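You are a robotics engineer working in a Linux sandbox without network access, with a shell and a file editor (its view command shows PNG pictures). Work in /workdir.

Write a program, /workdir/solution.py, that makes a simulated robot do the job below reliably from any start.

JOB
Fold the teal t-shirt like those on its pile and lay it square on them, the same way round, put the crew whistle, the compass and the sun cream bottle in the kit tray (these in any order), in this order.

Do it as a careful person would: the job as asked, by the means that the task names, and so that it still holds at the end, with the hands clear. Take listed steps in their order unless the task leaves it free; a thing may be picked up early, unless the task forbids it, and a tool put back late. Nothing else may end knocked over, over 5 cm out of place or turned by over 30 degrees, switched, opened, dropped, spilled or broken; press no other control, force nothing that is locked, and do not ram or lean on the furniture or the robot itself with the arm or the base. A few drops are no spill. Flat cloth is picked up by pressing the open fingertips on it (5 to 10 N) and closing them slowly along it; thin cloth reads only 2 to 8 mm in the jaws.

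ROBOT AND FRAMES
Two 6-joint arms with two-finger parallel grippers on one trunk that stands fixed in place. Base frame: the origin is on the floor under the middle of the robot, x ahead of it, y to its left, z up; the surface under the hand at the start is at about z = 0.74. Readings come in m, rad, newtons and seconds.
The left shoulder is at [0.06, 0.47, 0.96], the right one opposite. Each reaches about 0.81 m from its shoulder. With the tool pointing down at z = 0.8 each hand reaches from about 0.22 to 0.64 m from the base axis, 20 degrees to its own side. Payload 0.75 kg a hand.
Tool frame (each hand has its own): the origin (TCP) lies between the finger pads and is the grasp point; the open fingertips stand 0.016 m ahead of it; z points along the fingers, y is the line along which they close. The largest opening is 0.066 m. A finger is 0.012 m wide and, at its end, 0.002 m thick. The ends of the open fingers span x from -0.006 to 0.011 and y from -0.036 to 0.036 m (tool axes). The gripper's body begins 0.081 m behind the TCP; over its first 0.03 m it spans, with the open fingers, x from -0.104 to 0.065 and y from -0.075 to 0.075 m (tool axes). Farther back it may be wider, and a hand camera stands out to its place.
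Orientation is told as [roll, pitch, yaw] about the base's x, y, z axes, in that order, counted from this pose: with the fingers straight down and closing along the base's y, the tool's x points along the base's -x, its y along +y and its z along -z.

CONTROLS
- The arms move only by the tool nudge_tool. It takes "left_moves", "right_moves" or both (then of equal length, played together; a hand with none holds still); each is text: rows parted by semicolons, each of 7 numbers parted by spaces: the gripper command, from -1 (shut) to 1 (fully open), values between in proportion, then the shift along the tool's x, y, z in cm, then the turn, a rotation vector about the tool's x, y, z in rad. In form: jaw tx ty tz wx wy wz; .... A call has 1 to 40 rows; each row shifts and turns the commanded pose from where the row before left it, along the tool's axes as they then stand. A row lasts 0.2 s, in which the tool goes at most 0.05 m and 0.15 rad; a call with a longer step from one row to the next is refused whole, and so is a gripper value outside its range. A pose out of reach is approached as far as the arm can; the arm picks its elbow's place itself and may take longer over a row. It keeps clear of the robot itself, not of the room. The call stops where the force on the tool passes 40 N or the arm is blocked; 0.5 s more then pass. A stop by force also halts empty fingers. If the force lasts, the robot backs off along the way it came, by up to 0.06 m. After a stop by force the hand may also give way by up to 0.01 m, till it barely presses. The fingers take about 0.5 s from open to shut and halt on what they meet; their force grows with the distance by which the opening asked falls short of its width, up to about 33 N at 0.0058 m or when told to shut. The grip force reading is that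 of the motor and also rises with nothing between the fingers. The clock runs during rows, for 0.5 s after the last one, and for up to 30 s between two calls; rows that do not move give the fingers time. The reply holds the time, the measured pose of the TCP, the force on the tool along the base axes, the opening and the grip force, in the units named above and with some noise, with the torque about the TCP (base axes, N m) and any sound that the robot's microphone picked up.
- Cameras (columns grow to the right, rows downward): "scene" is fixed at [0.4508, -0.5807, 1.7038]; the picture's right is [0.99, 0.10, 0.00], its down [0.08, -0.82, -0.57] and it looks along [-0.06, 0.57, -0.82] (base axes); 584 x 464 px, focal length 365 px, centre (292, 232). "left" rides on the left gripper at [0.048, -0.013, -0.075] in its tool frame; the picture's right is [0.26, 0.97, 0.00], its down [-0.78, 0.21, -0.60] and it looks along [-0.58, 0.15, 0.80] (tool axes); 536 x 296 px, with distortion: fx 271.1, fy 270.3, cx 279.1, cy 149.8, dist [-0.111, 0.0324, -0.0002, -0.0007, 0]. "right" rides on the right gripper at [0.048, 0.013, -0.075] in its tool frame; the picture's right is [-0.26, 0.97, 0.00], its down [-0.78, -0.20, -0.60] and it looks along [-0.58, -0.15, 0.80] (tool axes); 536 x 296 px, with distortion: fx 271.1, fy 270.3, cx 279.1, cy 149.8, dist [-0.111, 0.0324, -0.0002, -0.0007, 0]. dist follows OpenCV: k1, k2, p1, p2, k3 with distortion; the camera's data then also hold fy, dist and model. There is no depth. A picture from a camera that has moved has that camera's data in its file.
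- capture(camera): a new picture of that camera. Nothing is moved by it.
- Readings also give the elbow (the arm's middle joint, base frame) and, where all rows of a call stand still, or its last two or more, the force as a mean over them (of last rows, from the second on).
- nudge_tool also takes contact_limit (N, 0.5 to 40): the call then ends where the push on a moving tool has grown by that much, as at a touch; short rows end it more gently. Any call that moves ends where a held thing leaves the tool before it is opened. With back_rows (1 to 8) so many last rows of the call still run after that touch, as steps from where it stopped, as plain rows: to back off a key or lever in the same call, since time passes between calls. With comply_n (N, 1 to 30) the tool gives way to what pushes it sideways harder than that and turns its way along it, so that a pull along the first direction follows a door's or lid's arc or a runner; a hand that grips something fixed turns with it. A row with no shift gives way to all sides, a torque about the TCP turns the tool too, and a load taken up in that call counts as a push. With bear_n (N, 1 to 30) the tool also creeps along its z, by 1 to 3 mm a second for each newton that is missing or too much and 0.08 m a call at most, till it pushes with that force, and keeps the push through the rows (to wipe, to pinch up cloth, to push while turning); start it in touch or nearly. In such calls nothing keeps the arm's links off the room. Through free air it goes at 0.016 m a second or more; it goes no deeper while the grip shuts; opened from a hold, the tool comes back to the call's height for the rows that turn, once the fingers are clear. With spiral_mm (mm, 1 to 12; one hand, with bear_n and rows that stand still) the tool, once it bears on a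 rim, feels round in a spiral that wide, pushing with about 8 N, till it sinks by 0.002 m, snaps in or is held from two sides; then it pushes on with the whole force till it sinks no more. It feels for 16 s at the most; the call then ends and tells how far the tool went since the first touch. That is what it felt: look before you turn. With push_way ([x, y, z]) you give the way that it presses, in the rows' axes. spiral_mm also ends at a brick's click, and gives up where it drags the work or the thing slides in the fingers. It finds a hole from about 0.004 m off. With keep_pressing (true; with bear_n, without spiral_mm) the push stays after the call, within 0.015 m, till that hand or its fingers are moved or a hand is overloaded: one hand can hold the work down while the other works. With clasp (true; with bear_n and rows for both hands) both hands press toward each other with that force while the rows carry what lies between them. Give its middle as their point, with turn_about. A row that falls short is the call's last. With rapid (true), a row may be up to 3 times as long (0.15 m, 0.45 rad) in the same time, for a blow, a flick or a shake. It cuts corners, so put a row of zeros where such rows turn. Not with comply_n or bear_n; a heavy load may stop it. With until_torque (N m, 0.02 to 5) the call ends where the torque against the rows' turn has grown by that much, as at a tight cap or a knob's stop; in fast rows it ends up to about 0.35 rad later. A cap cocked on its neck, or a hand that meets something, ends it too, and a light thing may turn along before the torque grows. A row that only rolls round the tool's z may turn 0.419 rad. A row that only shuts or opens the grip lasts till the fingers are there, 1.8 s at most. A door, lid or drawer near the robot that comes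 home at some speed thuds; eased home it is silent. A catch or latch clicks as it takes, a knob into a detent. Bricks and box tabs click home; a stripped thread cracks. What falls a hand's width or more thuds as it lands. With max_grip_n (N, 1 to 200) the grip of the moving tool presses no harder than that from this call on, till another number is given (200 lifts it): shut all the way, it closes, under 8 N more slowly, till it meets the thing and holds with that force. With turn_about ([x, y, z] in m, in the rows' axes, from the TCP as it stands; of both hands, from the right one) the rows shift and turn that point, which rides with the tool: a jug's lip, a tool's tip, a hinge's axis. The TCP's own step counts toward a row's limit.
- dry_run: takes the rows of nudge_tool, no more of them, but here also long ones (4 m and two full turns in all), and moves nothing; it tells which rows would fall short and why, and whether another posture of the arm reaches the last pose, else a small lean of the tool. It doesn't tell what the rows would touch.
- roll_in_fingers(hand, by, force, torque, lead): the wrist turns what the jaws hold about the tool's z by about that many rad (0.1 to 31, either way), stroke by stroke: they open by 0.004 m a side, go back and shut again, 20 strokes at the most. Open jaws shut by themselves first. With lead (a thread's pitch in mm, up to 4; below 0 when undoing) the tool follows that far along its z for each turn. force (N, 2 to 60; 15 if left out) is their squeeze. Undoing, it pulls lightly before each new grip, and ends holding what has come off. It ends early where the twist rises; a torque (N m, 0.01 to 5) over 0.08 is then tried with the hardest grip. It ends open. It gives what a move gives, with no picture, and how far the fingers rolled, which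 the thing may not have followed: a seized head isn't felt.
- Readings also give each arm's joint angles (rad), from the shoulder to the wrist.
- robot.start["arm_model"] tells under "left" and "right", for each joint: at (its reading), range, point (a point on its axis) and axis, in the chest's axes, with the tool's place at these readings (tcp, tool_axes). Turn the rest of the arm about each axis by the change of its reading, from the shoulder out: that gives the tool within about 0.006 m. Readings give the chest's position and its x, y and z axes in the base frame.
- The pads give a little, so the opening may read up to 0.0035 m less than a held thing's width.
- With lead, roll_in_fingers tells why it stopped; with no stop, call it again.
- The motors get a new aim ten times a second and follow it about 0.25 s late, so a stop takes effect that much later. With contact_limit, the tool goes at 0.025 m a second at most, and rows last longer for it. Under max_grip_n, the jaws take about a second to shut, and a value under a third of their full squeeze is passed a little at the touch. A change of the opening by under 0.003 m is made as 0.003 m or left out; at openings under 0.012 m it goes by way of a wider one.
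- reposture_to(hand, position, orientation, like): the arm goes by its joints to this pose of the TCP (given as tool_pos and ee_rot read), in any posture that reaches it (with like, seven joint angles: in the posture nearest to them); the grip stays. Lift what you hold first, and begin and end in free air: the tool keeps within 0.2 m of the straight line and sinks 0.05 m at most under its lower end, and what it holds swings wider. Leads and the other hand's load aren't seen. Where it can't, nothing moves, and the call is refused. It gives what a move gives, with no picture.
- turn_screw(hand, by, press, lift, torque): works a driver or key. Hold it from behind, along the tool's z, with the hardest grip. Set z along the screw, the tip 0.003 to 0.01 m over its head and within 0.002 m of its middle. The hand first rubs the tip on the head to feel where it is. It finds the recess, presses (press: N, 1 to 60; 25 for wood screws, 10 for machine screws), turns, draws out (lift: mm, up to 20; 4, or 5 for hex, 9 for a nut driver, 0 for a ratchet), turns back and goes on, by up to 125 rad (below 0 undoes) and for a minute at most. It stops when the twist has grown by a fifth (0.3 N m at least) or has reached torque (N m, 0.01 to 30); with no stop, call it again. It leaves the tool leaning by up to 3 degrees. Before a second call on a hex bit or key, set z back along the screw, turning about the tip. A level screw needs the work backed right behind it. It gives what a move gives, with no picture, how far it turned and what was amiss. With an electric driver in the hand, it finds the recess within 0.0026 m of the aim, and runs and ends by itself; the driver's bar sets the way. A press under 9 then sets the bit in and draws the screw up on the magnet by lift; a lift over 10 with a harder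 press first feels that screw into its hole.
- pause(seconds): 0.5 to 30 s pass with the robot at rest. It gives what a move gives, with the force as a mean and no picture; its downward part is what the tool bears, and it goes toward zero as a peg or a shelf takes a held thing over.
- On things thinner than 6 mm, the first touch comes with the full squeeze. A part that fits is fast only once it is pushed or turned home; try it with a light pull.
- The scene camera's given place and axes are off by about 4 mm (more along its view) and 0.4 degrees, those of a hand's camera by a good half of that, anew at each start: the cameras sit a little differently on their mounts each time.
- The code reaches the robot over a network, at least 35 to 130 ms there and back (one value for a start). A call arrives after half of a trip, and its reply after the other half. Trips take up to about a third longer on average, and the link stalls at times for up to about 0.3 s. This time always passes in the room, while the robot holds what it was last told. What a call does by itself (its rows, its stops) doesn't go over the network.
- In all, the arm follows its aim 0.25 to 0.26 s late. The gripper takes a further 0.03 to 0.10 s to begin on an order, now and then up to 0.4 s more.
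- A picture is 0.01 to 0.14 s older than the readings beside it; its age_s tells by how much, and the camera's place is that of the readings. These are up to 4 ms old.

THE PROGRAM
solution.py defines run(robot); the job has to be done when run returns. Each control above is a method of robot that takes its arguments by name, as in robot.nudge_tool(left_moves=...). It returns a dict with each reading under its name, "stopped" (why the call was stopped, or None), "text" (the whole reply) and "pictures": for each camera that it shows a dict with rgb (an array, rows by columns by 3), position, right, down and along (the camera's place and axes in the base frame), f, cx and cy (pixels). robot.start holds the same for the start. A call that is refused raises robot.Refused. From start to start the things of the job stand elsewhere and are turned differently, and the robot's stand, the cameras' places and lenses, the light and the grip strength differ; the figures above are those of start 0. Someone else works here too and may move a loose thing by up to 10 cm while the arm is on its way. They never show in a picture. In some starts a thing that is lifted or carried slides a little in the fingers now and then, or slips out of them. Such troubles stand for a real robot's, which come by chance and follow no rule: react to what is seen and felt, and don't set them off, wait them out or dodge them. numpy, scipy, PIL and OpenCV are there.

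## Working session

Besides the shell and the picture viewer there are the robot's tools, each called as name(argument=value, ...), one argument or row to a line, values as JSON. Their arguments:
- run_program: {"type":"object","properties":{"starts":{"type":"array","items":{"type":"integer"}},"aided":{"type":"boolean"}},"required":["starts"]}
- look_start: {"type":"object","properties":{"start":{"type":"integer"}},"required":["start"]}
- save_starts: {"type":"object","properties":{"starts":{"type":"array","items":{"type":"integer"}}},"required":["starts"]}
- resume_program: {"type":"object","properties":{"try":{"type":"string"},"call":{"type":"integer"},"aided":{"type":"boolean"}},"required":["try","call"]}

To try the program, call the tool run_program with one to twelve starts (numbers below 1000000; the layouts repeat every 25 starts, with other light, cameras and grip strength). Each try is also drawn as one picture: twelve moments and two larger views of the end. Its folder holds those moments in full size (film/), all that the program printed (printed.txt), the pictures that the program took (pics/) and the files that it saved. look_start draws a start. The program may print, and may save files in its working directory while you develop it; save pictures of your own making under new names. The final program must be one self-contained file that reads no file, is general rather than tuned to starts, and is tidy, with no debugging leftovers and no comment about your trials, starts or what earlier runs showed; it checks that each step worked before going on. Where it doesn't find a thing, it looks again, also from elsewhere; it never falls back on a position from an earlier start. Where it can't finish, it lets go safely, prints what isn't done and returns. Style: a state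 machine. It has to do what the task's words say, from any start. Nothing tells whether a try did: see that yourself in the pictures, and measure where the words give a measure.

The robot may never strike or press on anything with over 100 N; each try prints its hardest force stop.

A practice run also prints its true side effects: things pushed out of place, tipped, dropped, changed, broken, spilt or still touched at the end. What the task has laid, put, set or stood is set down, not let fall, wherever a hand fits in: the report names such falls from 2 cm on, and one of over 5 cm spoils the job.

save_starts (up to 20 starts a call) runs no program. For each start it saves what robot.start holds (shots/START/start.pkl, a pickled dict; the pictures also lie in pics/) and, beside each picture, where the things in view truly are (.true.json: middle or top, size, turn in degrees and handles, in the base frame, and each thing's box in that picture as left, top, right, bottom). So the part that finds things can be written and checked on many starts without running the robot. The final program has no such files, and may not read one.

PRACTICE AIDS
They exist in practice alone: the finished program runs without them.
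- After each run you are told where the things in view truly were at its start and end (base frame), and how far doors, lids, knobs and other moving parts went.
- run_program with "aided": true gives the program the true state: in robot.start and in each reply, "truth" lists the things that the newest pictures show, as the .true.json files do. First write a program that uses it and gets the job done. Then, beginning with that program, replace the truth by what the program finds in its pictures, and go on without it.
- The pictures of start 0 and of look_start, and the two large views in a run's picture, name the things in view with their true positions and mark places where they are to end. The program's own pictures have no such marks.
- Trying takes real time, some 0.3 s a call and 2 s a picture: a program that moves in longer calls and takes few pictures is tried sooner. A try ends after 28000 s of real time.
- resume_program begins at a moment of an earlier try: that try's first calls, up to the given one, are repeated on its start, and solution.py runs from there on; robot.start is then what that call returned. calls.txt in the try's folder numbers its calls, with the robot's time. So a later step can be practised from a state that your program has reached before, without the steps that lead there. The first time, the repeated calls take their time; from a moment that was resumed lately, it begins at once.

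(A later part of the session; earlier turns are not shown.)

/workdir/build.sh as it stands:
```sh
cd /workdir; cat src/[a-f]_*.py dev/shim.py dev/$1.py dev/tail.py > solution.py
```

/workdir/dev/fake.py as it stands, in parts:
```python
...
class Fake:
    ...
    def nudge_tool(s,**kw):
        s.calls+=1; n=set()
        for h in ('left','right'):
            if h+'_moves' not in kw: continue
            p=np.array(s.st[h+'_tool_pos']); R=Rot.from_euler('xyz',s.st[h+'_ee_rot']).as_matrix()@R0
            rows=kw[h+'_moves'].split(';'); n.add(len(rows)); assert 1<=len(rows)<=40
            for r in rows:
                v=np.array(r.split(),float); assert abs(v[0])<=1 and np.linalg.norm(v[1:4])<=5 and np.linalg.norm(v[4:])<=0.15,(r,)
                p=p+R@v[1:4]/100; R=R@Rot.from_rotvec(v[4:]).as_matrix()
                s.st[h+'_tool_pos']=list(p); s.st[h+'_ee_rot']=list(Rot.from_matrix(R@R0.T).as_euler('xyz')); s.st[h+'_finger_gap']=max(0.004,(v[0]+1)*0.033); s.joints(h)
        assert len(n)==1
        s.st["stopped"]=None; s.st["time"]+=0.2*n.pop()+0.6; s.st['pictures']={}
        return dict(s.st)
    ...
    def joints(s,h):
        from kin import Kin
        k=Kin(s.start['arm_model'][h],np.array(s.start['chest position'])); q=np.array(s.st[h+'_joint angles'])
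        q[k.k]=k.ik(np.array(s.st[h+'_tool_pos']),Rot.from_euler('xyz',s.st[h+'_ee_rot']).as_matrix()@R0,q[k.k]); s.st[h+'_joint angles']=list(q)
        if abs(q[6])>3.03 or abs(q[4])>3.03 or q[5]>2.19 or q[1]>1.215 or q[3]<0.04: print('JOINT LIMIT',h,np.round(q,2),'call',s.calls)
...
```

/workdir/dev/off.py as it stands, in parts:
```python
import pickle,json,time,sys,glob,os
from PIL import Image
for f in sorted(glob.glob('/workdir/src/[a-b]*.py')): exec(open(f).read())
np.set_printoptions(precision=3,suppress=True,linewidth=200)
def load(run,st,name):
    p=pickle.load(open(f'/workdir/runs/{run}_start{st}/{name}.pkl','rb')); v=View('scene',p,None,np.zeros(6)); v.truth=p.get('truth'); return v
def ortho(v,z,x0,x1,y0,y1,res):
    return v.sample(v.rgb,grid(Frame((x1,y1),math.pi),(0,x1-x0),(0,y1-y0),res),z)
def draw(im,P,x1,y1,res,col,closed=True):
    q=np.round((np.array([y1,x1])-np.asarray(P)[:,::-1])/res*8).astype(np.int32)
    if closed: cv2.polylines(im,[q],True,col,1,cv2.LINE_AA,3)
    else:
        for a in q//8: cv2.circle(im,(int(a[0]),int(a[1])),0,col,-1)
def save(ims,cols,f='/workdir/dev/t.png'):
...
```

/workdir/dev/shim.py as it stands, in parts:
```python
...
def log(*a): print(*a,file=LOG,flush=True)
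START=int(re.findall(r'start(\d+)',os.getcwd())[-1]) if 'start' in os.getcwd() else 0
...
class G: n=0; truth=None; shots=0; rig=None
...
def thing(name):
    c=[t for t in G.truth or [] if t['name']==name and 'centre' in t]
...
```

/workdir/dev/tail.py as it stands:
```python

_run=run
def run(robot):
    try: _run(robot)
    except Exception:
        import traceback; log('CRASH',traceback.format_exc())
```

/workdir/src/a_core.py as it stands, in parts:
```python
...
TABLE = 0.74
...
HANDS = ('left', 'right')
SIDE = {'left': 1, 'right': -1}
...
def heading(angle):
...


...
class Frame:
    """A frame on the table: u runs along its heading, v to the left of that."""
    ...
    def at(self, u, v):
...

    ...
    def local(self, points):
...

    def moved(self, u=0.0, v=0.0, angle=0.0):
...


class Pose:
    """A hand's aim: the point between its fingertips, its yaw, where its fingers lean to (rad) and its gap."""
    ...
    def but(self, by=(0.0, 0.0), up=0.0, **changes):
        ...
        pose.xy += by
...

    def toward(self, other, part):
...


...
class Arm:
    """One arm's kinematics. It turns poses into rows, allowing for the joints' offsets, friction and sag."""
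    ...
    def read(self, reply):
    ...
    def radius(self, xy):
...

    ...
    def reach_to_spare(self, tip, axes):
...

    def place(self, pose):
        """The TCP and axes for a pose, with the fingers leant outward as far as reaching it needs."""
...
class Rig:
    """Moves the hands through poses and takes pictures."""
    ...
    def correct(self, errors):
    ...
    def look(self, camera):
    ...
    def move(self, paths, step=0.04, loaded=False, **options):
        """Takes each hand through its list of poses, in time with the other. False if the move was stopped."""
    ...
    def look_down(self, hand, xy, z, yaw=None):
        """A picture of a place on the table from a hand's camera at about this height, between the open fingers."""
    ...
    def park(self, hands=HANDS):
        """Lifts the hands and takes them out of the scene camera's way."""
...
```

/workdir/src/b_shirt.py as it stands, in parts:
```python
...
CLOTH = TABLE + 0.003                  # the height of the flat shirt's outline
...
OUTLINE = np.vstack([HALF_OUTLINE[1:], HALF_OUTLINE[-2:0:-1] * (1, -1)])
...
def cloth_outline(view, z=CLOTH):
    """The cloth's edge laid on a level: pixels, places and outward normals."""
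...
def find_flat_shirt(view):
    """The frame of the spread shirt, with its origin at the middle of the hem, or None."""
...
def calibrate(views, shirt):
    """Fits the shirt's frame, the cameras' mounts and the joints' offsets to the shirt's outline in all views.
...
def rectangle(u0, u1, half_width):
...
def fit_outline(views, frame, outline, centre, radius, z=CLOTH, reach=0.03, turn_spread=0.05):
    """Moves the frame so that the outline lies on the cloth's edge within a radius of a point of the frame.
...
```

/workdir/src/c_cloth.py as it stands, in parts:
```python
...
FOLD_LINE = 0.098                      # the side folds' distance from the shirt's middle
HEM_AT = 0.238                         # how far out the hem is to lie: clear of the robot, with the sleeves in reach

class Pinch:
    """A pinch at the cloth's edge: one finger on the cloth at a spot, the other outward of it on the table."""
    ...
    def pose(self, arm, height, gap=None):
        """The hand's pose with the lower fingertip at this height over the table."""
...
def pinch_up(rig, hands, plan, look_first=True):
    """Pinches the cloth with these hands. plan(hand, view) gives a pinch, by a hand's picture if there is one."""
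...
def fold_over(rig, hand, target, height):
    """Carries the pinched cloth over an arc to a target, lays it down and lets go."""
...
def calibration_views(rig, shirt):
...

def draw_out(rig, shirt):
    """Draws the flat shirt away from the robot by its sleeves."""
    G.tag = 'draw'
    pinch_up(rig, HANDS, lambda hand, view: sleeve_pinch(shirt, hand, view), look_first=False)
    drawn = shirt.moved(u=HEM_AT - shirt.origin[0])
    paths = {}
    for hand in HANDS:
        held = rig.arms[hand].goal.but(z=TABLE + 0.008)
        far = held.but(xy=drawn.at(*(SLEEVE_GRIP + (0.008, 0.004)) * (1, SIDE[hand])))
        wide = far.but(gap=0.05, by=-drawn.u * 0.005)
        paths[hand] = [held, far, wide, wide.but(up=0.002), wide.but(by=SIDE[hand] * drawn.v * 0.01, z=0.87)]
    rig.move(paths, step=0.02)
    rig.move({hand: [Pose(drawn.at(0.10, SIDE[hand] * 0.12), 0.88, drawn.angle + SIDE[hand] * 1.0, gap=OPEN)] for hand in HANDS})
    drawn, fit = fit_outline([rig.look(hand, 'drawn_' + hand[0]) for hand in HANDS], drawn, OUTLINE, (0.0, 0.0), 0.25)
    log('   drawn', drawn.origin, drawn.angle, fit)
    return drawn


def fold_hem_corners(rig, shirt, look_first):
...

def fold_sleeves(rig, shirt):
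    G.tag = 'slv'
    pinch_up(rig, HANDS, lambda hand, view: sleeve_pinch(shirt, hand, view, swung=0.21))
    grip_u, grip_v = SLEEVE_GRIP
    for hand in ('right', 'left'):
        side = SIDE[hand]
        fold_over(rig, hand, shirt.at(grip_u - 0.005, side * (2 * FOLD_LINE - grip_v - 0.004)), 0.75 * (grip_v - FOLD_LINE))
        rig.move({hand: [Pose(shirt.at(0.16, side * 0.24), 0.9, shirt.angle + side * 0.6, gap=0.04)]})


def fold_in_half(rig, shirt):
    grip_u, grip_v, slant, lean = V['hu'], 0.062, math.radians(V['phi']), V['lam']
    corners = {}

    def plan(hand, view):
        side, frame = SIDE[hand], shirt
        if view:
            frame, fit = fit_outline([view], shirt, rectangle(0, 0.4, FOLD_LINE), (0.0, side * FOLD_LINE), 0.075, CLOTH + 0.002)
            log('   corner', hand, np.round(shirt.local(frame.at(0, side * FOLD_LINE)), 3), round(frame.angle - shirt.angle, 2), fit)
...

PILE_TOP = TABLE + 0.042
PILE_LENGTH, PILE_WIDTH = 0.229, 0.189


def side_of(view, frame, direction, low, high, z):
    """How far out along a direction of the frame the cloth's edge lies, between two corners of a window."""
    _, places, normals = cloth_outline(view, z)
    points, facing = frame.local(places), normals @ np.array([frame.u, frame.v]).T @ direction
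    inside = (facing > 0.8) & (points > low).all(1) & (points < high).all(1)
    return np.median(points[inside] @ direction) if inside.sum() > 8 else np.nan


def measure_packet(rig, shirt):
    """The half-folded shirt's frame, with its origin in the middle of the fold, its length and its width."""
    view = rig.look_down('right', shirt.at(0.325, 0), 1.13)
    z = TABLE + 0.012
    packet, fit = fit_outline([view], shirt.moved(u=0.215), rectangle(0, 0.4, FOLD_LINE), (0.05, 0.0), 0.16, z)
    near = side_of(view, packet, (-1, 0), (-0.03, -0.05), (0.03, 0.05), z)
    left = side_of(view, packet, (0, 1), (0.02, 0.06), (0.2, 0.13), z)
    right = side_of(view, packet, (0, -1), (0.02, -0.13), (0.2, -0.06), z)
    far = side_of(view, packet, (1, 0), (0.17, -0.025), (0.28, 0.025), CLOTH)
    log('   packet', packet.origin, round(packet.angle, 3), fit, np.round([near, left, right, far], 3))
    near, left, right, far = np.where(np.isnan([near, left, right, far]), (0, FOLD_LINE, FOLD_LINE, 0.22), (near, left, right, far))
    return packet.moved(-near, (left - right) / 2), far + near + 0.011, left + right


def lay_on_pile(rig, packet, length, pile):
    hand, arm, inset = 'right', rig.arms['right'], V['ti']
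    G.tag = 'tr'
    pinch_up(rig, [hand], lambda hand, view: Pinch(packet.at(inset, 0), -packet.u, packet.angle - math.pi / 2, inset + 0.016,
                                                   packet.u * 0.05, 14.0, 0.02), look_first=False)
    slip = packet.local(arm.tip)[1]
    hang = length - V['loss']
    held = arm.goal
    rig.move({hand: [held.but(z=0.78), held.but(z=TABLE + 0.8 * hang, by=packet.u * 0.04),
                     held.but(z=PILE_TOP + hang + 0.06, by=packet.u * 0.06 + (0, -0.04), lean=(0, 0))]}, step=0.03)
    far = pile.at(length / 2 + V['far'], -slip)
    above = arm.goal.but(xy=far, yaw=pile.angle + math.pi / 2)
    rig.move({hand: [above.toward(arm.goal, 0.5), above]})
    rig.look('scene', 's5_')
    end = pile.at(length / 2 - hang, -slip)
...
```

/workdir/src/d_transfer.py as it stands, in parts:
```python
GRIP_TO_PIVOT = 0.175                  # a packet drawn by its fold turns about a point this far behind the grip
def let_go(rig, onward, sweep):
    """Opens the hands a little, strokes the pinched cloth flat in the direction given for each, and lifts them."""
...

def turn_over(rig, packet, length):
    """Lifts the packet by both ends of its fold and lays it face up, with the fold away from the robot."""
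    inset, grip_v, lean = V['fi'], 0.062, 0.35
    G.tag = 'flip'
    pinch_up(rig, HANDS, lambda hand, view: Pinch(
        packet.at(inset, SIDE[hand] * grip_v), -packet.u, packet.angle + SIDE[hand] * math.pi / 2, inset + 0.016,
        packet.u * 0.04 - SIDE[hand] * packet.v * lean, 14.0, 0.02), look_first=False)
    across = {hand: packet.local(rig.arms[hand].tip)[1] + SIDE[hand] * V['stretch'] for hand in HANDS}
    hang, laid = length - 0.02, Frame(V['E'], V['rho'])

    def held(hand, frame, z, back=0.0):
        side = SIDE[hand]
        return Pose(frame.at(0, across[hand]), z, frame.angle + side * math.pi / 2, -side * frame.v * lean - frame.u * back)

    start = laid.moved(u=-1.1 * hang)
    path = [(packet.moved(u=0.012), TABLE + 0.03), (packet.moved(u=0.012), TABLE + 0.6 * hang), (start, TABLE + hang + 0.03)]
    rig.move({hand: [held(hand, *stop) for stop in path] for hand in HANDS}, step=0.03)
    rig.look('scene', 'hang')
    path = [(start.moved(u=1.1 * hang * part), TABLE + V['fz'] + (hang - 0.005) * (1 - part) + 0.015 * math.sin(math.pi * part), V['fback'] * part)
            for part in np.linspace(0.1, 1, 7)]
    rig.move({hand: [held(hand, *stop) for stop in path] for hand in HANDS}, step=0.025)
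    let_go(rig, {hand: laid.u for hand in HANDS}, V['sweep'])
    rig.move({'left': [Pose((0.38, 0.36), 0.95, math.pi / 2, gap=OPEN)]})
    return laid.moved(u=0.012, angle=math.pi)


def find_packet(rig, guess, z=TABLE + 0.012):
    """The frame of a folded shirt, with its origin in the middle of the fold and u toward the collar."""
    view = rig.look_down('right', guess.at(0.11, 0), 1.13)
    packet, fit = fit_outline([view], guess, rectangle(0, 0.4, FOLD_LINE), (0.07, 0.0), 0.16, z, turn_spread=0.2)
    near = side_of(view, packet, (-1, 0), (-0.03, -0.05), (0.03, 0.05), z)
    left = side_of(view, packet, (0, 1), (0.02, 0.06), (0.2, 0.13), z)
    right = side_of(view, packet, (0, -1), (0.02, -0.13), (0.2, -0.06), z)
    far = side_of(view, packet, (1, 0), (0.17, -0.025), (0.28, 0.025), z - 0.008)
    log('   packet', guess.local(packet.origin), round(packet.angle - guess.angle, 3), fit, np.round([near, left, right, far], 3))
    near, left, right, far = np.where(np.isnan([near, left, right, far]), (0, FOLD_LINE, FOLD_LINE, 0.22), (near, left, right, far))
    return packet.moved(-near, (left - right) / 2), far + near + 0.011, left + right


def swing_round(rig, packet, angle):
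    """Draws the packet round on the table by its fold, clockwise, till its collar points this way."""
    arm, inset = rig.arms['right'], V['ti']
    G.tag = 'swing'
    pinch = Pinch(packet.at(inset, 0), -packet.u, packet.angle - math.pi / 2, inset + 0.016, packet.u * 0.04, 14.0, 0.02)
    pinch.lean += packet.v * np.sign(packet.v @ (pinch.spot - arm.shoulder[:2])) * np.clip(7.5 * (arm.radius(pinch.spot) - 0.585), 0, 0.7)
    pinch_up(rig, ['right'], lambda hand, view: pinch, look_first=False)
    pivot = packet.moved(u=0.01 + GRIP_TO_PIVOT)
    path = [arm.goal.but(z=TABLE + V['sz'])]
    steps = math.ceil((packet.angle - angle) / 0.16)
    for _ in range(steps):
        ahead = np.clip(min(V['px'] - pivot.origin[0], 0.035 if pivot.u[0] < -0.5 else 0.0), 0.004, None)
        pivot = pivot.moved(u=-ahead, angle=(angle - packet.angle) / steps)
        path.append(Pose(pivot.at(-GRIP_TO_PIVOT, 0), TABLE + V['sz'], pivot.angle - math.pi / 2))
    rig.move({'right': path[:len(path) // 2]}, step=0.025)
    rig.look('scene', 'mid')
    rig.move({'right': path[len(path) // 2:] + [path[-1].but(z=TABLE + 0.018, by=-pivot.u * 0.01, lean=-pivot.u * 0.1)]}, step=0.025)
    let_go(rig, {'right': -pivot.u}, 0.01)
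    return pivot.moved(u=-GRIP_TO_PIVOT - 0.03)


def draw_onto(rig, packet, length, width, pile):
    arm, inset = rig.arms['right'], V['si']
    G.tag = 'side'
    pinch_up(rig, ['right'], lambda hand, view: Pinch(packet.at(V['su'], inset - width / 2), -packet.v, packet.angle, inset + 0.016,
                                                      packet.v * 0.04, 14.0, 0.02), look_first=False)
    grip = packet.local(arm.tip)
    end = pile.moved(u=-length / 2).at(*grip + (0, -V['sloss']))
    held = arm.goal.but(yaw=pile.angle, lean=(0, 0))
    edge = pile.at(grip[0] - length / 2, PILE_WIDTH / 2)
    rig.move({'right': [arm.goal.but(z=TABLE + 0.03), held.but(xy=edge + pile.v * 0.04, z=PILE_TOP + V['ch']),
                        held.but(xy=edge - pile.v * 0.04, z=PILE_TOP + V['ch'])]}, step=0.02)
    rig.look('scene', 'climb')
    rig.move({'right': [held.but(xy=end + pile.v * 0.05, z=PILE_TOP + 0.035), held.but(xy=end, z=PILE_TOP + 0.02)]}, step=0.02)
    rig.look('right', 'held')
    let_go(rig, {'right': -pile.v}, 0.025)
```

View /workdir/dev/t.png

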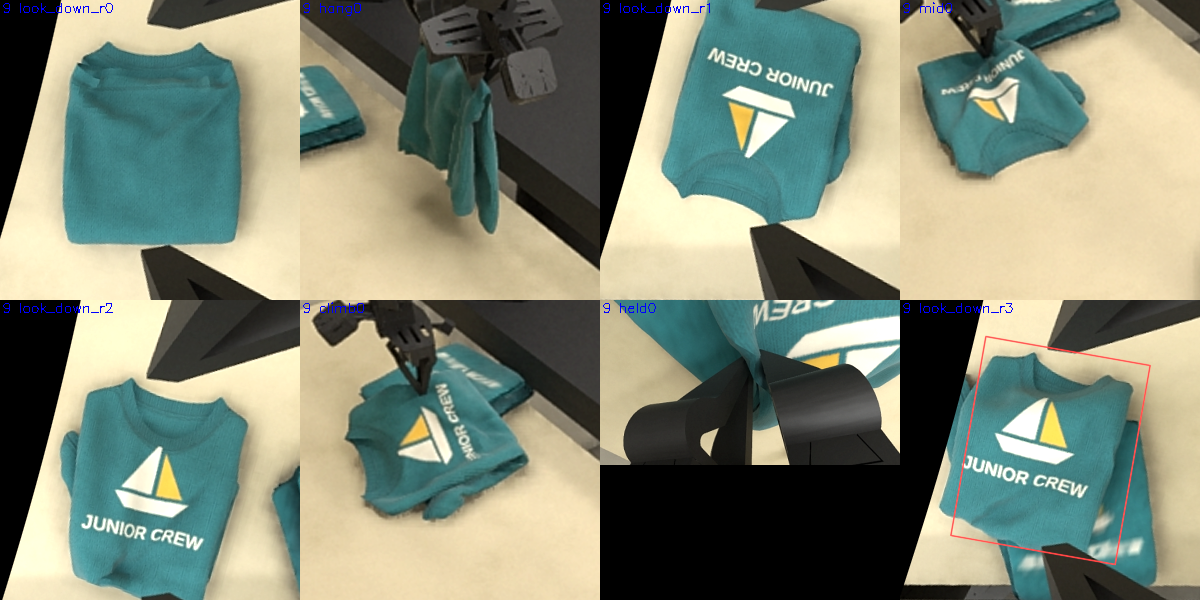

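```bash
cd /workdir && python - <<'E'
s=open('/workdir/src/c_cloth.py').read()
a=s.index("def fold_in_half(")
open('/workdir/dev/old_half.py','w').write(s[a:])
s=s[:a]+'''PILE_TOP = TABLE + 0.042
PILE_LENGTH, PILE_WIDTH = 0.229, 0.189
STRIP = np.array([(0.0, FOLD_LINE), (0.427, FOLD_LINE), (0.4458, 0.0513), (0.435, 0.0),
                  (0.4458, -0.0513), (0.427, -FOLD_LINE), (0.0, -FOLD_LINE)])


def side_of(view, frame, direction, low, high, z):
    """How far out along a direction of the frame the cloth's edge lies, between two corners of a window."""
    _, places, normals = cloth_outline(view, z)
    points, facing = frame.local(places), normals @ np.array([frame.u, frame.v]).T @ direction
    inside = (facing > 0.8) & (points > low).all(1) & (points < high).all(1)
    return np.median(points[inside] @ direction) if inside.sum() > 8 else np.nan


def nearer_hand(rig, xy):
    return min(HANDS, key=lambda hand: rig.arms[hand].radius(xy))


def fold_in_half(rig, shirt):
    """Brings the shoulders over to the hem, which turns the shirt's front up."""
    grip_u, grip_v, slant = V['gu'], V['gv'], math.radians(V['phi'])
    views = [rig.look_down(hand, shirt.at(0.36, SIDE[hand] * 0.09), 1.05, -SIDE[hand] * 0.6) for hand in HANDS]
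    top, fit = fit_outline(views, shirt, STRIP, (0.40, 0.0), 0.14, CLOTH + 0.002)
    log('   top', shirt.local(top.at(0.435, 0)), top.angle - shirt.angle, fit)

    def plan(hand, view):
        side = SIDE[hand]
        outward, inward = heading(top.angle + side * slant), heading(top.angle + side * (slant - math.pi / 2))
        spot = top.at(grip_u, side * grip_v)
        tilt = np.clip(5.6 * (rig.arms[hand].radius(spot + outward * 0.025) - 0.59), 0.45, 0.85)
        return Pinch(spot, outward, top.angle + side * (slant - math.pi / 2), V['ggap'], inward * tilt - outward * 0.02, 14.0, 0.012)

    G.tag = 'half'
    pinch_up(rig, HANDS, plan, look_first=False)
    begin = {hand: rig.arms[hand].goal for hand in HANDS}
    strip = Frame(shirt.at(0, 0), shirt.angle)
    length = np.mean([strip.local(rig.arms[hand].tip)[0] for hand in HANDS])

    def held(hand, u, z, part):
        side = SIDE[hand]
        end = Pose((0, 0), 0, strip.angle + side * math.radians(V['yend']), -side * strip.v * V['lam'] + strip.u * V['back'])
        return begin[hand].toward(end, part).but(xy=strip.at(u, side * (grip_v + V['wide'])), z=z)

    crest, rise = 0.52 - strip.origin[0], 0.19
    rig.move({hand: [held(hand, length - 0.005, TABLE + 0.03, 0.0), held(hand, length - 0.04, TABLE + 0.1, 0.2),
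                     held(hand, crest, TABLE + rise, 0.5)] for hand in HANDS}, step=0.03)
    rig.look('scene', 's3_')
    end = crest - V['reach']
    rig.move({hand: [held(hand, crest + (end - crest) * (math.sin(a) / 2 + a / math.pi),
                          TABLE + V['ez'] + (rise - V['ez']) * math.cos(a) * (1 - 0.15 * math.sin(a)), 0.5 + a / math.pi)
                     for a in np.linspace(0, math.pi / 2, 6)[1:]] for hand in HANDS}, step=0.03)
    let_go(rig, {hand: -strip.u for hand in HANDS}, V['sweep'])
    rig.move({hand: [Pose((0.34, strip.origin[1] + SIDE[hand] * 0.3), 0.95, gap=0.04)] for hand in HANDS})
    return strip.moved(u=end + 0.2, angle=math.pi)
'''
open('/workdir/src/c_cloth.py','w').write(s)
s=open('/workdir/src/d_transfer.py').read()
a=s.index("def turn_over("); b=s.index("def find_packet(")
open('/workdir/dev/old_flip.py','w').write(s[a:b]); s=s[:a]+s[b:]
a=s.index("def swing_round("); b=s.index("def draw_onto(")
s=s[:a]+'''def swing_round(rig, packet, angle):
    """Draws the packet round on the table by its fold, clockwise, till its collar points this way."""
    hand, inset = nearer_hand(rig, packet.origin), V['ti']
    arm = rig.arms[hand]
    G.tag = 'swing'
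    pinch = Pinch(packet.at(inset, 0), -packet.u, packet.angle - math.pi / 2, inset + 0.018, packet.u * 0.04, 14.0, 0.02)
    pinch.lean += packet.v * np.sign(packet.v @ (pinch.spot - arm.shoulder[:2])) * np.clip(8 * (arm.radius(packet.origin) - 0.59), 0, 0.7)
    if hand == 'left':
        rig.move({'right': [Pose((0.32, -0.45), 0.98, gap=0.04)]})
    pinch_up(rig, [hand], lambda hand, view: pinch, look_first=False)
    pivot = packet.moved(u=0.01 + GRIP_TO_PIVOT)
    pivot = pivot.moved(u=-max(0.0, V['px'] - pivot.origin[0]))
    path = [arm.goal.but(z=TABLE + V['sz'])]
    steps = math.ceil((packet.angle - angle) / 0.16)
    for _ in range(steps + 1):
        path.append(Pose(pivot.at(-GRIP_TO_PIVOT, 0), TABLE + V['sz'], pivot.angle - math.pi / 2))
        last, pivot = pivot, pivot.moved(u=-0.0015, angle=(angle - packet.angle) / steps)
    rig.move({hand: path[:len(path) // 2]}, step=0.025)
    rig.look('scene', 'mid')
    rig.move({hand: path[len(path) // 2:] + [path[-1].but(z=TABLE + 0.018, by=-last.u * 0.01, lean=-last.u * 0.1)]}, step=0.025)
    let_go(rig, {hand: -last.u}, 0.01)
    if hand == 'left':
        rig.move({'left': [Pose((0.34, 0.36), 0.95, gap=0.04)]})
    return last.moved(u=-GRIP_TO_PIVOT - 0.03)


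'''+s[b:]
s=s.replace("""    view = rig.look_down('right', guess.at(0.11, 0), 1.13)""","""    view = rig.look_down('right', guess.at(0.11, 0), 1.16)""")
open('/workdir/src/d_transfer.py','w').write(s)
E
cat > dev/e15.py <<'E'
B=dict(gu=0.40,gv=0.068,phi=50,ggap=0.054,yend=-90,lam=0.48,back=0.0,wide=0.004,reach=0.19,ez=0.034,rgap=0.025,sweep=0.04,sup=-0.004,ti=0.036,sz=0.028,px=0.45,si=0.036,su=0.115,sloss=0.0,ch=0.06)
VARIANTS={1:dict(),5:dict(yend=-40),9:dict(yend=40),19:dict(yend=0),18:dict(back=0.3),20:dict(yend=40,back=0.3),12:dict(gu=0.405,gv=0.072,ggap=0.046),7:dict(gu=0.405,gv=0.072,ggap=0.046,yend=40,sz=0.02)}
V=dict(B,**VARIANTS.get(START,{}))
def run(robot):
    rig=Rig(robot); rig.park(); view=rig.look('scene','s0_'); shirt=find_flat_shirt(view); log(V); t=thing('folded teal t-shirt')
    shirt=calibrate([view],shirt)[0]
    shirt,errors,fit=calibrate([view]+calibration_views(rig,shirt),shirt); rig.correct(errors); log('shirt',shirt.origin,shirt.angle,fit)
    true=Frame(t['centre'][:2],math.radians(t['yaw']+90))
    v=rig.look_down('right',true.origin,1.18)
    pile,fit=fit_outline([v],true,rectangle(-0.1145,0.3,0.0945),(-0.04,0),0.14,PILE_TOP-0.008); log('   pile',true.local(pile.origin),pile.angle-true.angle,fit)
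    pickle.dump(vars(pile),open('pile.pkl','wb'))
    try:
        near=shirt.origin[0]<0.21
        if near: shirt=draw_out(rig,shirt)
        fold_hem_corners(rig,shirt,near)
        fold_sleeves(rig,shirt); rig.look('scene','s2_'); pickle.dump(vars(shirt),open('shirt.pkl','wb'))
        packet=fold_in_half(rig,shirt)
        packet,length,width=find_packet(rig,packet); rig.look('scene','f_')
        packet=swing_round(rig,packet,pile.angle)
        packet,length,width=find_packet(rig,packet); rig.look('scene','p_')
        draw_onto(rig,packet,length,width,pile)
        find_packet(rig,pile.moved(u=-0.115),PILE_TOP+0.008)
    except Failed as e: log('FAILED',e)
    rig.park(); rig.look('scene','s6_'); t=thing('teal t-shirt')
    log('RESULT',np.round(true.local(t['centre']),3),'neck',np.round(true.local(t['neck']),3),np.round(true.local(t['corners']),3).tolist(),t['top_z'])
E
bash build.sh e15; python dev/fake.py 9 | tail -4; grep -A12 CRASH /tmp/fake_start9/log.txt; grep -A14 "   top" /tmp/fake_start9/log.txt | cut -c1-100 | tail -6
```

```text
JOINT LIMIT right [-0.05 -0.36  0.    2.13  3.17 -1.36 -2.92] call 97
JOINT LIMIT right [-0.09 -0.34  0.    2.15  3.14 -1.35 -3.08] call 97
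JOINT LIMIT right [-0.13 -0.33  0.    2.16  3.1  -1.33 -3.24] call 97
time 182.60000000000014 calls 98
press_and_ c55 t=93/2 l [0.64  0.149 0.697] e=[-5.  7. -8.] tilt=28 F=[-1.  0.  0.] gap=0.0539880000
press_and_ c55 t=93/2 r [ 0.616 -0.055  0.745] e=[-27. -19.  46.] tilt=107 F=[-0.  0. -0.] gap=0.053
press_and_ c56 t=94/2 l [0.64  0.149 0.683] e=[-5.  8. -8.] tilt=31 F=[-1.  0.  0.] gap=0.0539880000
press_and_ c56 t=94/2 r [ 0.628 -0.045  0.687] e=[-15.  -9.   5.] tilt=105 F=[-0.  0. -0.] gap=0.053
press_and_ c57 t=98/2 l [0.625 0.122 0.688] e=[-2.  1. -1.] tilt=29 F=[-1.  0.  0.] gap=0.004 
press_and_ c57 t=98/2 r [ 0.496 -0.119  0.813] e=[-130. -104.  132.] tilt=107 F=[-0.  0. -0.] gap=0.
```

```bash
cd /workdir && python - <<'E'
exec(open('dev/off.py').read())
s=pickle.load(open('shots/9/start.pkl','rb')); A=Arm('right',s); print(A.shoulder)
for z in (0.72,0.74,0.78,0.85,0.95):
    out=[]
    for r in (0.56,0.6,0.64,0.68,0.70,0.72,0.73,0.74,0.75,0.76,0.78):
        p=Pose(A.shoulder[:2]+(r,0),z); tcp,ax=A.place(p); out.append('%d%s'%(math.degrees(math.acos(-ax[2,2])),'' if A.reach_to_spare(p.point,ax)>=0 else '!'))
    print(z,out)
print(s['arm_model']['right']['range'])
E
grep -A3 "   top" /tmp/fake_start9/log.txt | cut -c1-100
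```

```text
[ 0.06 -0.47  0.96]
0.72 ['0', '3', '15', '28', '37', '63!', '63!', '63!', '63!', '63!', '63!']
0.74 ['0', '2', '13', '25', '33', '43', '55', '63!', '63!', '63!', '63!']
0.78 ['0', '2', '13', '24', '30', '36', '41', '46', '53', '63!', '63!']
0.85 ['0', '4', '15', '25', '31', '37', '40', '43', '47', '51', '60']
0.95 ['1', '11', '21', '31', '37', '42', '45', '48', '52', '55', '63!']
[[-3.05433, 3.05433], [-1.81514, 1.22173], [0.0, 0.0], [0.03491, 3.10669], [-3.05433, 3.05433], [-1.8326, 2.19911], [-3.05433, 3.05433]]
   top [0.4382 0.0017] -0.004861700891723443 [0.    0.268]
hover      c50 t=79/2 l [0.635 0.15  0.773] e=[-10.   9. -32.] tilt=23 F=[-1.  0.  0.] gap=0.0539880
hover      c50 t=79/2 r [ 0.631 -0.046  0.769] e=[-11. -10. -37.] tilt=40 F=[-0.  0. -0.] gap=0.0539
press_and_ c51 t=79/2 l [0.648 0.135 0.779] e=[ 3. -6.  8.] tilt=27 F=[-1.  0.  0.] gap=0.0539880000
```

```bash
cd /workdir && python - <<'E'
s=open('/workdir/src/c_cloth.py').read()
a=s.index("def draw_out("); b=s.index("def fold_sleeves(")
open('/workdir/dev/old_draw.py','w').write(s[a:b])
s=s[:a]+'''def fold_hem_corners(rig, shirt):
    """Draws the shirt in by its hem, so that its shoulders come within reach, and folds the hem's corners in."""
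    grip_u, grip_v = 0.032, 0.1665 - 0.025

    def plan(hand, view):
        side, frame = SIDE[hand], shirt
        if view:
            frame, fit = fit_outline([view], shirt, OUTLINE, (grip_u + 0.02, side * 0.1665), 0.08)
            log('   hem', hand, np.round(shirt.local(frame.at(grip_u, side * grip_v)), 3), fit)
        return Pinch(frame.at(grip_u, side * grip_v), side * shirt.v, shirt.angle, 0.037, -side * shirt.v * 0.02 - shirt.u * V['hback'])

    G.tag = 'hem'
    pinch_up(rig, HANDS, plan, look_first=False)
    pull = shirt.origin[0] - HEM_AT
    if pull > 0.005:
        held = {hand: rig.arms[hand].goal.but(xy=rig.arms[hand].tip[:2], z=TABLE + 0.008) for hand in HANDS}
        rig.move({hand: [pose, pose.but(by=-shirt.u * pull + SIDE[hand] * shirt.v * 0.003)] for hand, pose in held.items()}, step=0.015)
        shirt = shirt.moved(u=-pull)
    for hand in ('right', 'left'):
        side = SIDE[hand]
        fold_over(rig, hand, shirt.at(grip_u, side * (2 * FOLD_LINE - grip_v - V['hin'])), 0.75 * (grip_v - FOLD_LINE))
        rig.move({hand: [Pose(shirt.at(0.24, side * 0.2), 0.87, shirt.angle, gap=0.04)]})
    return shirt


'''+s[b:]
s=s.replace("HEM_AT = 0.238                         # how far out the hem is to lie: clear of the robot, with the sleeves in reach","HEM_AT = 0.187                         # how far out the hem is to lie: clear of the robot, with the shoulders in reach")
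open('/workdir/src/c_cloth.py','w').write(s)
s=open('/workdir/dev/e15.py').read()
s=s.replace("""        near=shirt.origin[0]<0.21
        if near: shirt=draw_out(rig,shirt)
        fold_hem_corners(rig,shirt,near)
""","        shirt=fold_hem_corners(rig,shirt)\n").replace("B=dict(","B=dict(hback=0.28,hin=0.006,")
open('/workdir/dev/e15.py','w').write(s)
s=open('/workdir/dev/fake.py').read()
s=s.replace("s.joints(h)\n        assert","s.joints(h); s.st[h+'_force']=[0,0,20.0 if p[2]<0.765 else 0]\n        assert")
open('/workdir/dev/fake.py','w').write(s)
E
bash build.sh e15; python dev/fake.py 9 | tail -4; grep -A12 CRASH /tmp/fake_start9/log.txt; grep -A14 "   top" /tmp/fake_start9/log.txt | cut -c1-100 | tail -6
```

```text
JOINT LIMIT right [-0.05 -0.36  0.    2.13  9.46 -1.36 -9.21] call 86
JOINT LIMIT right [-0.09 -0.34  0.    2.15  9.42 -1.35 -9.36] call 86
JOINT LIMIT right [-0.13 -0.33  0.    2.16  9.39 -1.33 -9.52] call 86
time 169.80000000000004 calls 87
press_and_ c52 t=92/2 r [ 0.622 -0.016  0.726] e=[-3. -1. -3.] tilt=106 F=[ 0.  0. 20.] gap=0.004 
PINCH half {'l': 0.004, 'r': 0.004}
fold_in_ha c54 t=105/2 l [0.517 0.124 0.947] e=[-3. -0. 17.] tilt=25 F=[0 0 0] gap=0.004 
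fold_in_ha c54 t=105/2 r [ 0.517 -0.019  0.954] e=[-2.  1. 24.] tilt=34 F=[0 0 0] gap=0.004 
     s3_1 c55 [[0.229, -0.117, 0.742], [0.23, 0.216, 0.742], [0.576, 0.302, 0.743], [0.576, -0.203, 
fold_in_ha c56 t=107/3 l [0.326 0.131 0.754] e=[ -4.   5. -20.] tilt=26 F=[0 0 0] gap=0.004 
```

run_program(
  starts=[1,5,9,19,18,20,12,7],
  aided=true,
)

```text
start 1: the program ran to its end; ended at 164 s after 96 calls; force stops 0; side effects: none; picture: runs/019_start1/film.png
truly, at the start (base frame, m): teal t-shirt middle [0.461, 0.05, 0.742], its own corners (two of the hem, then the upper outer ends) [[0.23, -0.117, 0.742], [0.23, 0.216, 0.742], [0.576, 0.302, 0.743], [0.576, -0.202, 0.743]], the middle of its top edge [0.664, 0.05, 0.742], 100% lying open; crew whistle middle [0.236, 0.548, 0.75], turned -21.0 degrees; kit tray top [0.318, 0.34, 0.744], turned -88.0 degrees; compass middle [0.388, 0.487, 0.749], turned 152.0 degrees; sun cream bottle middle [0.611, -0.25, 0.783], turned -87.0 degrees; kit tray middle [0.318, 0.34, 0.757], turned -88.0 degrees; folded teal t-shirt middle [0.338, -0.302, 0.771], turned -91.0 degrees; folded teal t-shirt middle [0.336, -0.3, 0.75], turned -94.0 degrees
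truly, at the end (base frame, m): teal t-shirt middle [0.336, -0.208, 0.772], its own corners (two of the hem, then the upper outer ends) [[0.391, -0.04, 0.751], [0.458, -0.101, 0.756], [0.369, -0.286, 0.787], [0.336, -0.15, 0.744]], the middle of its top edge [0.404, -0.272, 0.785], 40% lying open; crew whistle middle [0.236, 0.548, 0.75], turned -21.0 degrees; kit tray top [0.318, 0.34, 0.744], turned -88.0 degrees; compass middle [0.388, 0.487, 0.749], turned 152.0 degrees; sun cream bottle middle [0.611, -0.25, 0.783], turned -87.0 degrees; kit tray middle [0.318, 0.34, 0.757], turned -88.0 degrees; folded teal t-shirt middle [0.338, -0.302, 0.771], turned -91.0 degrees; folded teal t-shirt middle [0.336, -0.3, 0.75], turned -94.0 degrees

start 5: the program ran to its end; ended at 156 s after 86 calls; force stops 0; side effects: none; picture: runs/019_start5/film.png
truly, at the start (base frame, m): teal t-shirt middle [0.461, 0.05, 0.742], its own corners (two of the hem, then the upper outer ends) [[0.229, -0.117, 0.742], [0.23, 0.216, 0.742], [0.576, 0.302, 0.743], [0.576, -0.203, 0.743]], the middle of its top edge [0.664, 0.05, 0.742], 100% lying open; crew whistle middle [0.578, 0.361, 0.75], turned -48.0 degrees; kit tray top [0.316, 0.346, 0.744], turned -89.0 degrees; compass middle [0.392, 0.502, 0.749], turned 116.0 degrees; sun cream bottle middle [0.645, -0.343, 0.783], turned -10.0 degrees; kit tray middle [0.316, 0.346, 0.757], turned -89.0 degrees; folded teal t-shirt middle [0.357, -0.295, 0.771], turned -99.0 degrees; folded teal t-shirt middle [0.355, -0.297, 0.75], turned -101.0 degrees
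truly, at the end (base frame, m): teal t-shirt middle [0.344, -0.277, 0.793], its own corners (two of the hem, then the upper outer ends) [[0.484, -0.252, 0.792], [0.452, -0.345, 0.791], [0.355, -0.284, 0.794], [0.329, -0.283, 0.789]], the middle of its top edge [0.426, -0.305, 0.796], 29% lying open; crew whistle middle [0.578, 0.361, 0.75], turned -48.0 degrees; kit tray top [0.316, 0.346, 0.744], turned -89.0 degrees; compass middle [0.392, 0.502, 0.749], turned 116.0 degrees; sun cream bottle middle [0.645, -0.343, 0.783], turned -10.0 degrees; kit tray middle [0.316, 0.346, 0.757], turned -89.0 degrees; folded teal t-shirt middle [0.357, -0.296, 0.771], turned -99.0 degrees; folded teal t-shirt middle [0.355, -0.297, 0.75], turned -101.0 degrees

start 9: the program ran to its end; ended at 158 s after 87 calls; force stops 0; side effects: none; picture: runs/019_start9/film.png
truly, at the start (base frame, m): teal t-shirt middle [0.461, 0.05, 0.742], its own corners (two of the hem, then the upper outer ends) [[0.229, -0.117, 0.742], [0.23, 0.216, 0.742], [0.576, 0.302, 0.743], [0.576, -0.203, 0.743]], the middle of its top edge [0.664, 0.05, 0.742], 100% lying open; crew whistle middle [0.267, 0.516, 0.75], turned -11.0 degrees; kit tray top [0.363, 0.368, 0.744], turned -123.0 degrees; compass middle [0.333, 0.638, 0.749], turned 39.0 degrees; sun cream bottle middle [0.577, -0.355, 0.783], turned 83.0 degrees; kit tray middle [0.363, 0.368, 0.757], turned -123.0 degrees; folded teal t-shirt middle [0.352, -0.295, 0.771], turned -100.0 degrees; folded teal t-shirt middle [0.35, -0.296, 0.75], turned -103.0 degrees
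truly, at the end (base frame, m): teal t-shirt middle [0.355, -0.277, 0.793], its own corners (two of the hem, then the upper outer ends) [[0.46, -0.261, 0.792], [0.434, -0.347, 0.797], [0.385, -0.276, 0.788], [0.351, -0.325, 0.795]], the middle of its top edge [0.356, -0.31, 0.807], 27% lying open; crew whistle middle [0.267, 0.516, 0.75], turned -11.0 degrees; kit tray top [0.363, 0.368, 0.744], turned -123.0 degrees; compass middle [0.333, 0.638, 0.749], turned 39.0 degrees; sun cream bottle middle [0.577, -0.355, 0.783], turned 83.0 degrees; kit tray middle [0.363, 0.368, 0.757], turned -123.0 degrees; folded teal t-shirt middle [0.352, -0.295, 0.771], turned -100.0 degrees; folded teal t-shirt middle [0.35, -0.296, 0.75], turned -103.0 degrees

start 19: the program ran to its end; ended at 161 s after 89 calls; force stops 0; side effects: none; picture: runs/019_start19/film.png
truly, at the start (base frame, m): teal t-shirt middle [0.461, 0.05, 0.742], its own corners (two of the hem, then the upper outer ends) [[0.229, -0.117, 0.742], [0.23, 0.216, 0.742], [0.576, 0.302, 0.743], [0.576, -0.203, 0.743]], the middle of its top edge [0.664, 0.05, 0.742], 100% lying open; crew whistle middle [0.378, 0.521, 0.75], turned -171.0 degrees; kit tray top [0.339, 0.381, 0.744], turned -110.0 degrees; compass middle [0.302, 0.588, 0.749], turned -1.0 degrees; sun cream bottle middle [0.699, -0.309, 0.783], turned -34.0 degrees; kit tray middle [0.339, 0.381, 0.757], turned -110.0 degrees; folded teal t-shirt middle [0.402, -0.342, 0.771], turned -106.0 degrees; folded teal t-shirt middle [0.401, -0.339, 0.75], turned -109.0 degrees
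truly, at the end (base frame, m): teal t-shirt middle [0.408, -0.319, 0.792], its own corners (two of the hem, then the upper outer ends) [[0.517, -0.337, 0.794], [0.489, -0.404, 0.793], [0.439, -0.362, 0.787], [0.385, -0.328, 0.79]], the middle of its top edge [0.495, -0.371, 0.788], 28% lying open; crew whistle middle [0.378, 0.521, 0.75], turned -171.0 degrees; kit tray top [0.339, 0.381, 0.744], turned -110.0 degrees; compass middle [0.302, 0.588, 0.749], turned -1.0 degrees; sun cream bottle middle [0.699, -0.309, 0.783], turned -34.0 degrees; kit tray middle [0.339, 0.381, 0.757], turned -110.0 degrees; folded teal t-shirt middle [0.402, -0.342, 0.771], turned -106.0 degrees; folded teal t-shirt middle [0.401, -0.339, 0.75], turned -109.0 degrees

start 18: the program ran to its end; ended at 149 s after 85 calls; force stops 0; side effects: none; picture: runs/019_start18/film.png
truly, at the start (base frame, m): teal t-shirt middle [0.411, 0.0, 0.742], its own corners (two of the hem, then the upper outer ends) [[0.179, -0.167, 0.742], [0.18, 0.166, 0.742], [0.526, 0.252, 0.743], [0.526, -0.253, 0.743]], the middle of its top edge [0.614, 0.0, 0.742], 100% lying open; crew whistle middle [0.587, 0.302, 0.75], turned 105.0 degrees; compass middle [0.325, 0.589, 0.749], turned 21.0 degrees; sun cream bottle middle [0.534, -0.298, 0.783], turned -43.0 degrees; kit tray middle [0.313, 0.385, 0.757], turned -81.0 degrees
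truly, at the end (base frame, m): teal t-shirt middle [0.312, -0.368, 0.79], its own corners (two of the hem, then the upper outer ends) [[0.251, -0.265, 0.756], [0.312, -0.246, 0.754], [0.31, -0.377, 0.786], [0.31, -0.406, 0.787]], the middle of its top edge [0.295, -0.285, 0.792], 28% lying open; crew whistle middle [0.587, 0.302, 0.75], turned 105.0 degrees; compass middle [0.325, 0.589, 0.749], turned 21.0 degrees; sun cream bottle middle [0.534, -0.298, 0.783], turned -43.0 degrees; kit tray middle [0.313, 0.385, 0.757], turned -81.0 degrees; folded teal t-shirt middle [0.305, -0.382, 0.771], turned -89.0 degrees; folded teal t-shirt middle [0.303, -0.38, 0.75], turned -92.0 degrees

start 20: the program ran to its end; ended at 143 s after 101 calls; force stops 0; side effects: none; picture: runs/019_start20/film.png
truly, at the start (base frame, m): teal t-shirt middle [0.461, -0.05, 0.742], its own corners (two of the hem, then the upper outer ends) [[0.229, -0.217, 0.742], [0.23, 0.116, 0.742], [0.576, 0.202, 0.743], [0.576, -0.303, 0.743]], the middle of its top edge [0.664, -0.05, 0.742], 100% lying open; crew whistle middle [0.281, 0.403, 0.75], turned 14.0 degrees; kit tray top [0.525, 0.41, 0.744], turned 168.0 degrees; compass middle [0.383, 0.48, 0.749], turned 83.0 degrees; sun cream bottle middle [0.638, -0.316, 0.783], turned 172.0 degrees; kit tray middle [0.525, 0.41, 0.757], turned 168.0 degrees
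truly, at the end (base frame, m): teal t-shirt middle [0.331, -0.049, 0.756], its own corners (two of the hem, then the upper outer ends) [[0.218, -0.092, 0.753], [0.221, -0.018, 0.753], [0.306, -0.057, 0.75], [0.305, -0.019, 0.751]], the middle of its top edge [0.358, -0.046, 0.776], 27% lying open; crew whistle middle [0.281, 0.403, 0.75], turned 14.0 degrees; kit tray top [0.525, 0.41, 0.744], turned 168.0 degrees; compass middle [0.383, 0.48, 0.749], turned 83.0 degrees; sun cream bottle middle [0.638, -0.316, 0.783], turned 172.0 degrees; kit tray middle [0.525, 0.41, 0.757], turned 168.0 degrees; folded teal t-shirt middle [0.416, -0.439, 0.771], turned -93.0 degrees

start 12: the program ran to its end; ended at 151 s after 88 calls; force stops 0; side effects: none; picture: runs/019_start12/film.png
truly, at the start (base frame, m): teal t-shirt middle [0.461, 0.05, 0.742], its own corners (two of the hem, then the upper outer ends) [[0.229, -0.117, 0.742], [0.23, 0.216, 0.742], [0.576, 0.302, 0.743], [0.576, -0.203, 0.743]], the middle of its top edge [0.664, 0.05, 0.742], 100% lying open; crew whistle middle [0.47, 0.489, 0.75], turned 68.0 degrees; kit tray top [0.333, 0.372, 0.744], turned -15.0 degrees; compass middle [0.325, 0.584, 0.749], turned -53.0 degrees; sun cream bottle middle [0.564, -0.266, 0.783], turned -154.0 degrees; kit tray middle [0.333, 0.372, 0.757], turned -15.0 degrees; folded teal t-shirt middle [0.345, -0.293, 0.771], turned -90.0 degrees; folded teal t-shirt middle [0.344, -0.291, 0.75], turned -93.0 degrees
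truly, at the end (base frame, m): teal t-shirt middle [0.323, -0.275, 0.793], its own corners (two of the hem, then the upper outer ends) [[0.462, -0.246, 0.795], [0.429, -0.302, 0.79], [0.317, -0.345, 0.791], [0.316, -0.228, 0.794]], the middle of its top edge [0.401, -0.277, 0.8], 28% lying open; crew whistle middle [0.47, 0.489, 0.75], turned 68.0 degrees; kit tray top [0.333, 0.372, 0.744], turned -15.0 degrees; compass middle [0.325, 0.584, 0.749], turned -53.0 degrees; sun cream bottle middle [0.564, -0.266, 0.783], turned -154.0 degrees; kit tray middle [0.333, 0.372, 0.757], turned -15.0 degrees; folded teal t-shirt middle [0.346, -0.307, 0.771], turned -88.0 degrees; folded teal t-shirt middle [0.344, -0.294, 0.75], turned -92.0 degrees

start 7: the program ran to its end; ended at 155 s after 87 calls; force stops 0; side effects: none; picture: runs/019_start7/film.png
truly, at the start (base frame, m): teal t-shirt middle [0.461, 0.05, 0.742], its own corners (two of the hem, then the upper outer ends) [[0.229, -0.117, 0.742], [0.23, 0.216, 0.742], [0.576, 0.302, 0.743], [0.576, -0.203, 0.743]], the middle of its top edge [0.664, 0.05, 0.742], 100% lying open; crew whistle middle [0.577, 0.355, 0.75], turned -175.0 degrees; kit tray top [0.316, 0.36, 0.744], turned -91.0 degrees; compass middle [0.41, 0.532, 0.749], turned 24.0 degrees; sun cream bottle middle [0.609, -0.262, 0.783], turned -82.0 degrees; kit tray middle [0.316, 0.36, 0.757], turned -91.0 degrees; folded teal t-shirt middle [0.353, -0.32, 0.771], turned -83.0 degrees; folded teal t-shirt middle [0.353, -0.313, 0.75], turned -86.0 degrees
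truly, at the end (base frame, m): teal t-shirt middle [0.357, -0.283, 0.79], its own corners (two of the hem, then the upper outer ends) [[0.479, -0.248, 0.775], [0.463, -0.343, 0.799], [0.373, -0.272, 0.787], [0.371, -0.306, 0.79]], the middle of its top edge [0.366, -0.298, 0.827], 27% lying open; crew whistle middle [0.577, 0.355, 0.75], turned -175.0 degrees; kit tray top [0.316, 0.36, 0.744], turned -91.0 degrees; compass middle [0.41, 0.532, 0.749], turned 24.0 degrees; sun cream bottle middle [0.609, -0.262, 0.783], turned -82.0 degrees; kit tray middle [0.316, 0.36, 0.757], turned -91.0 degrees; folded teal t-shirt middle [0.353, -0.32, 0.771], turned -83.0 degrees; folded teal t-shirt middle [0.353, -0.313, 0.75], turned -86.0 degrees
```

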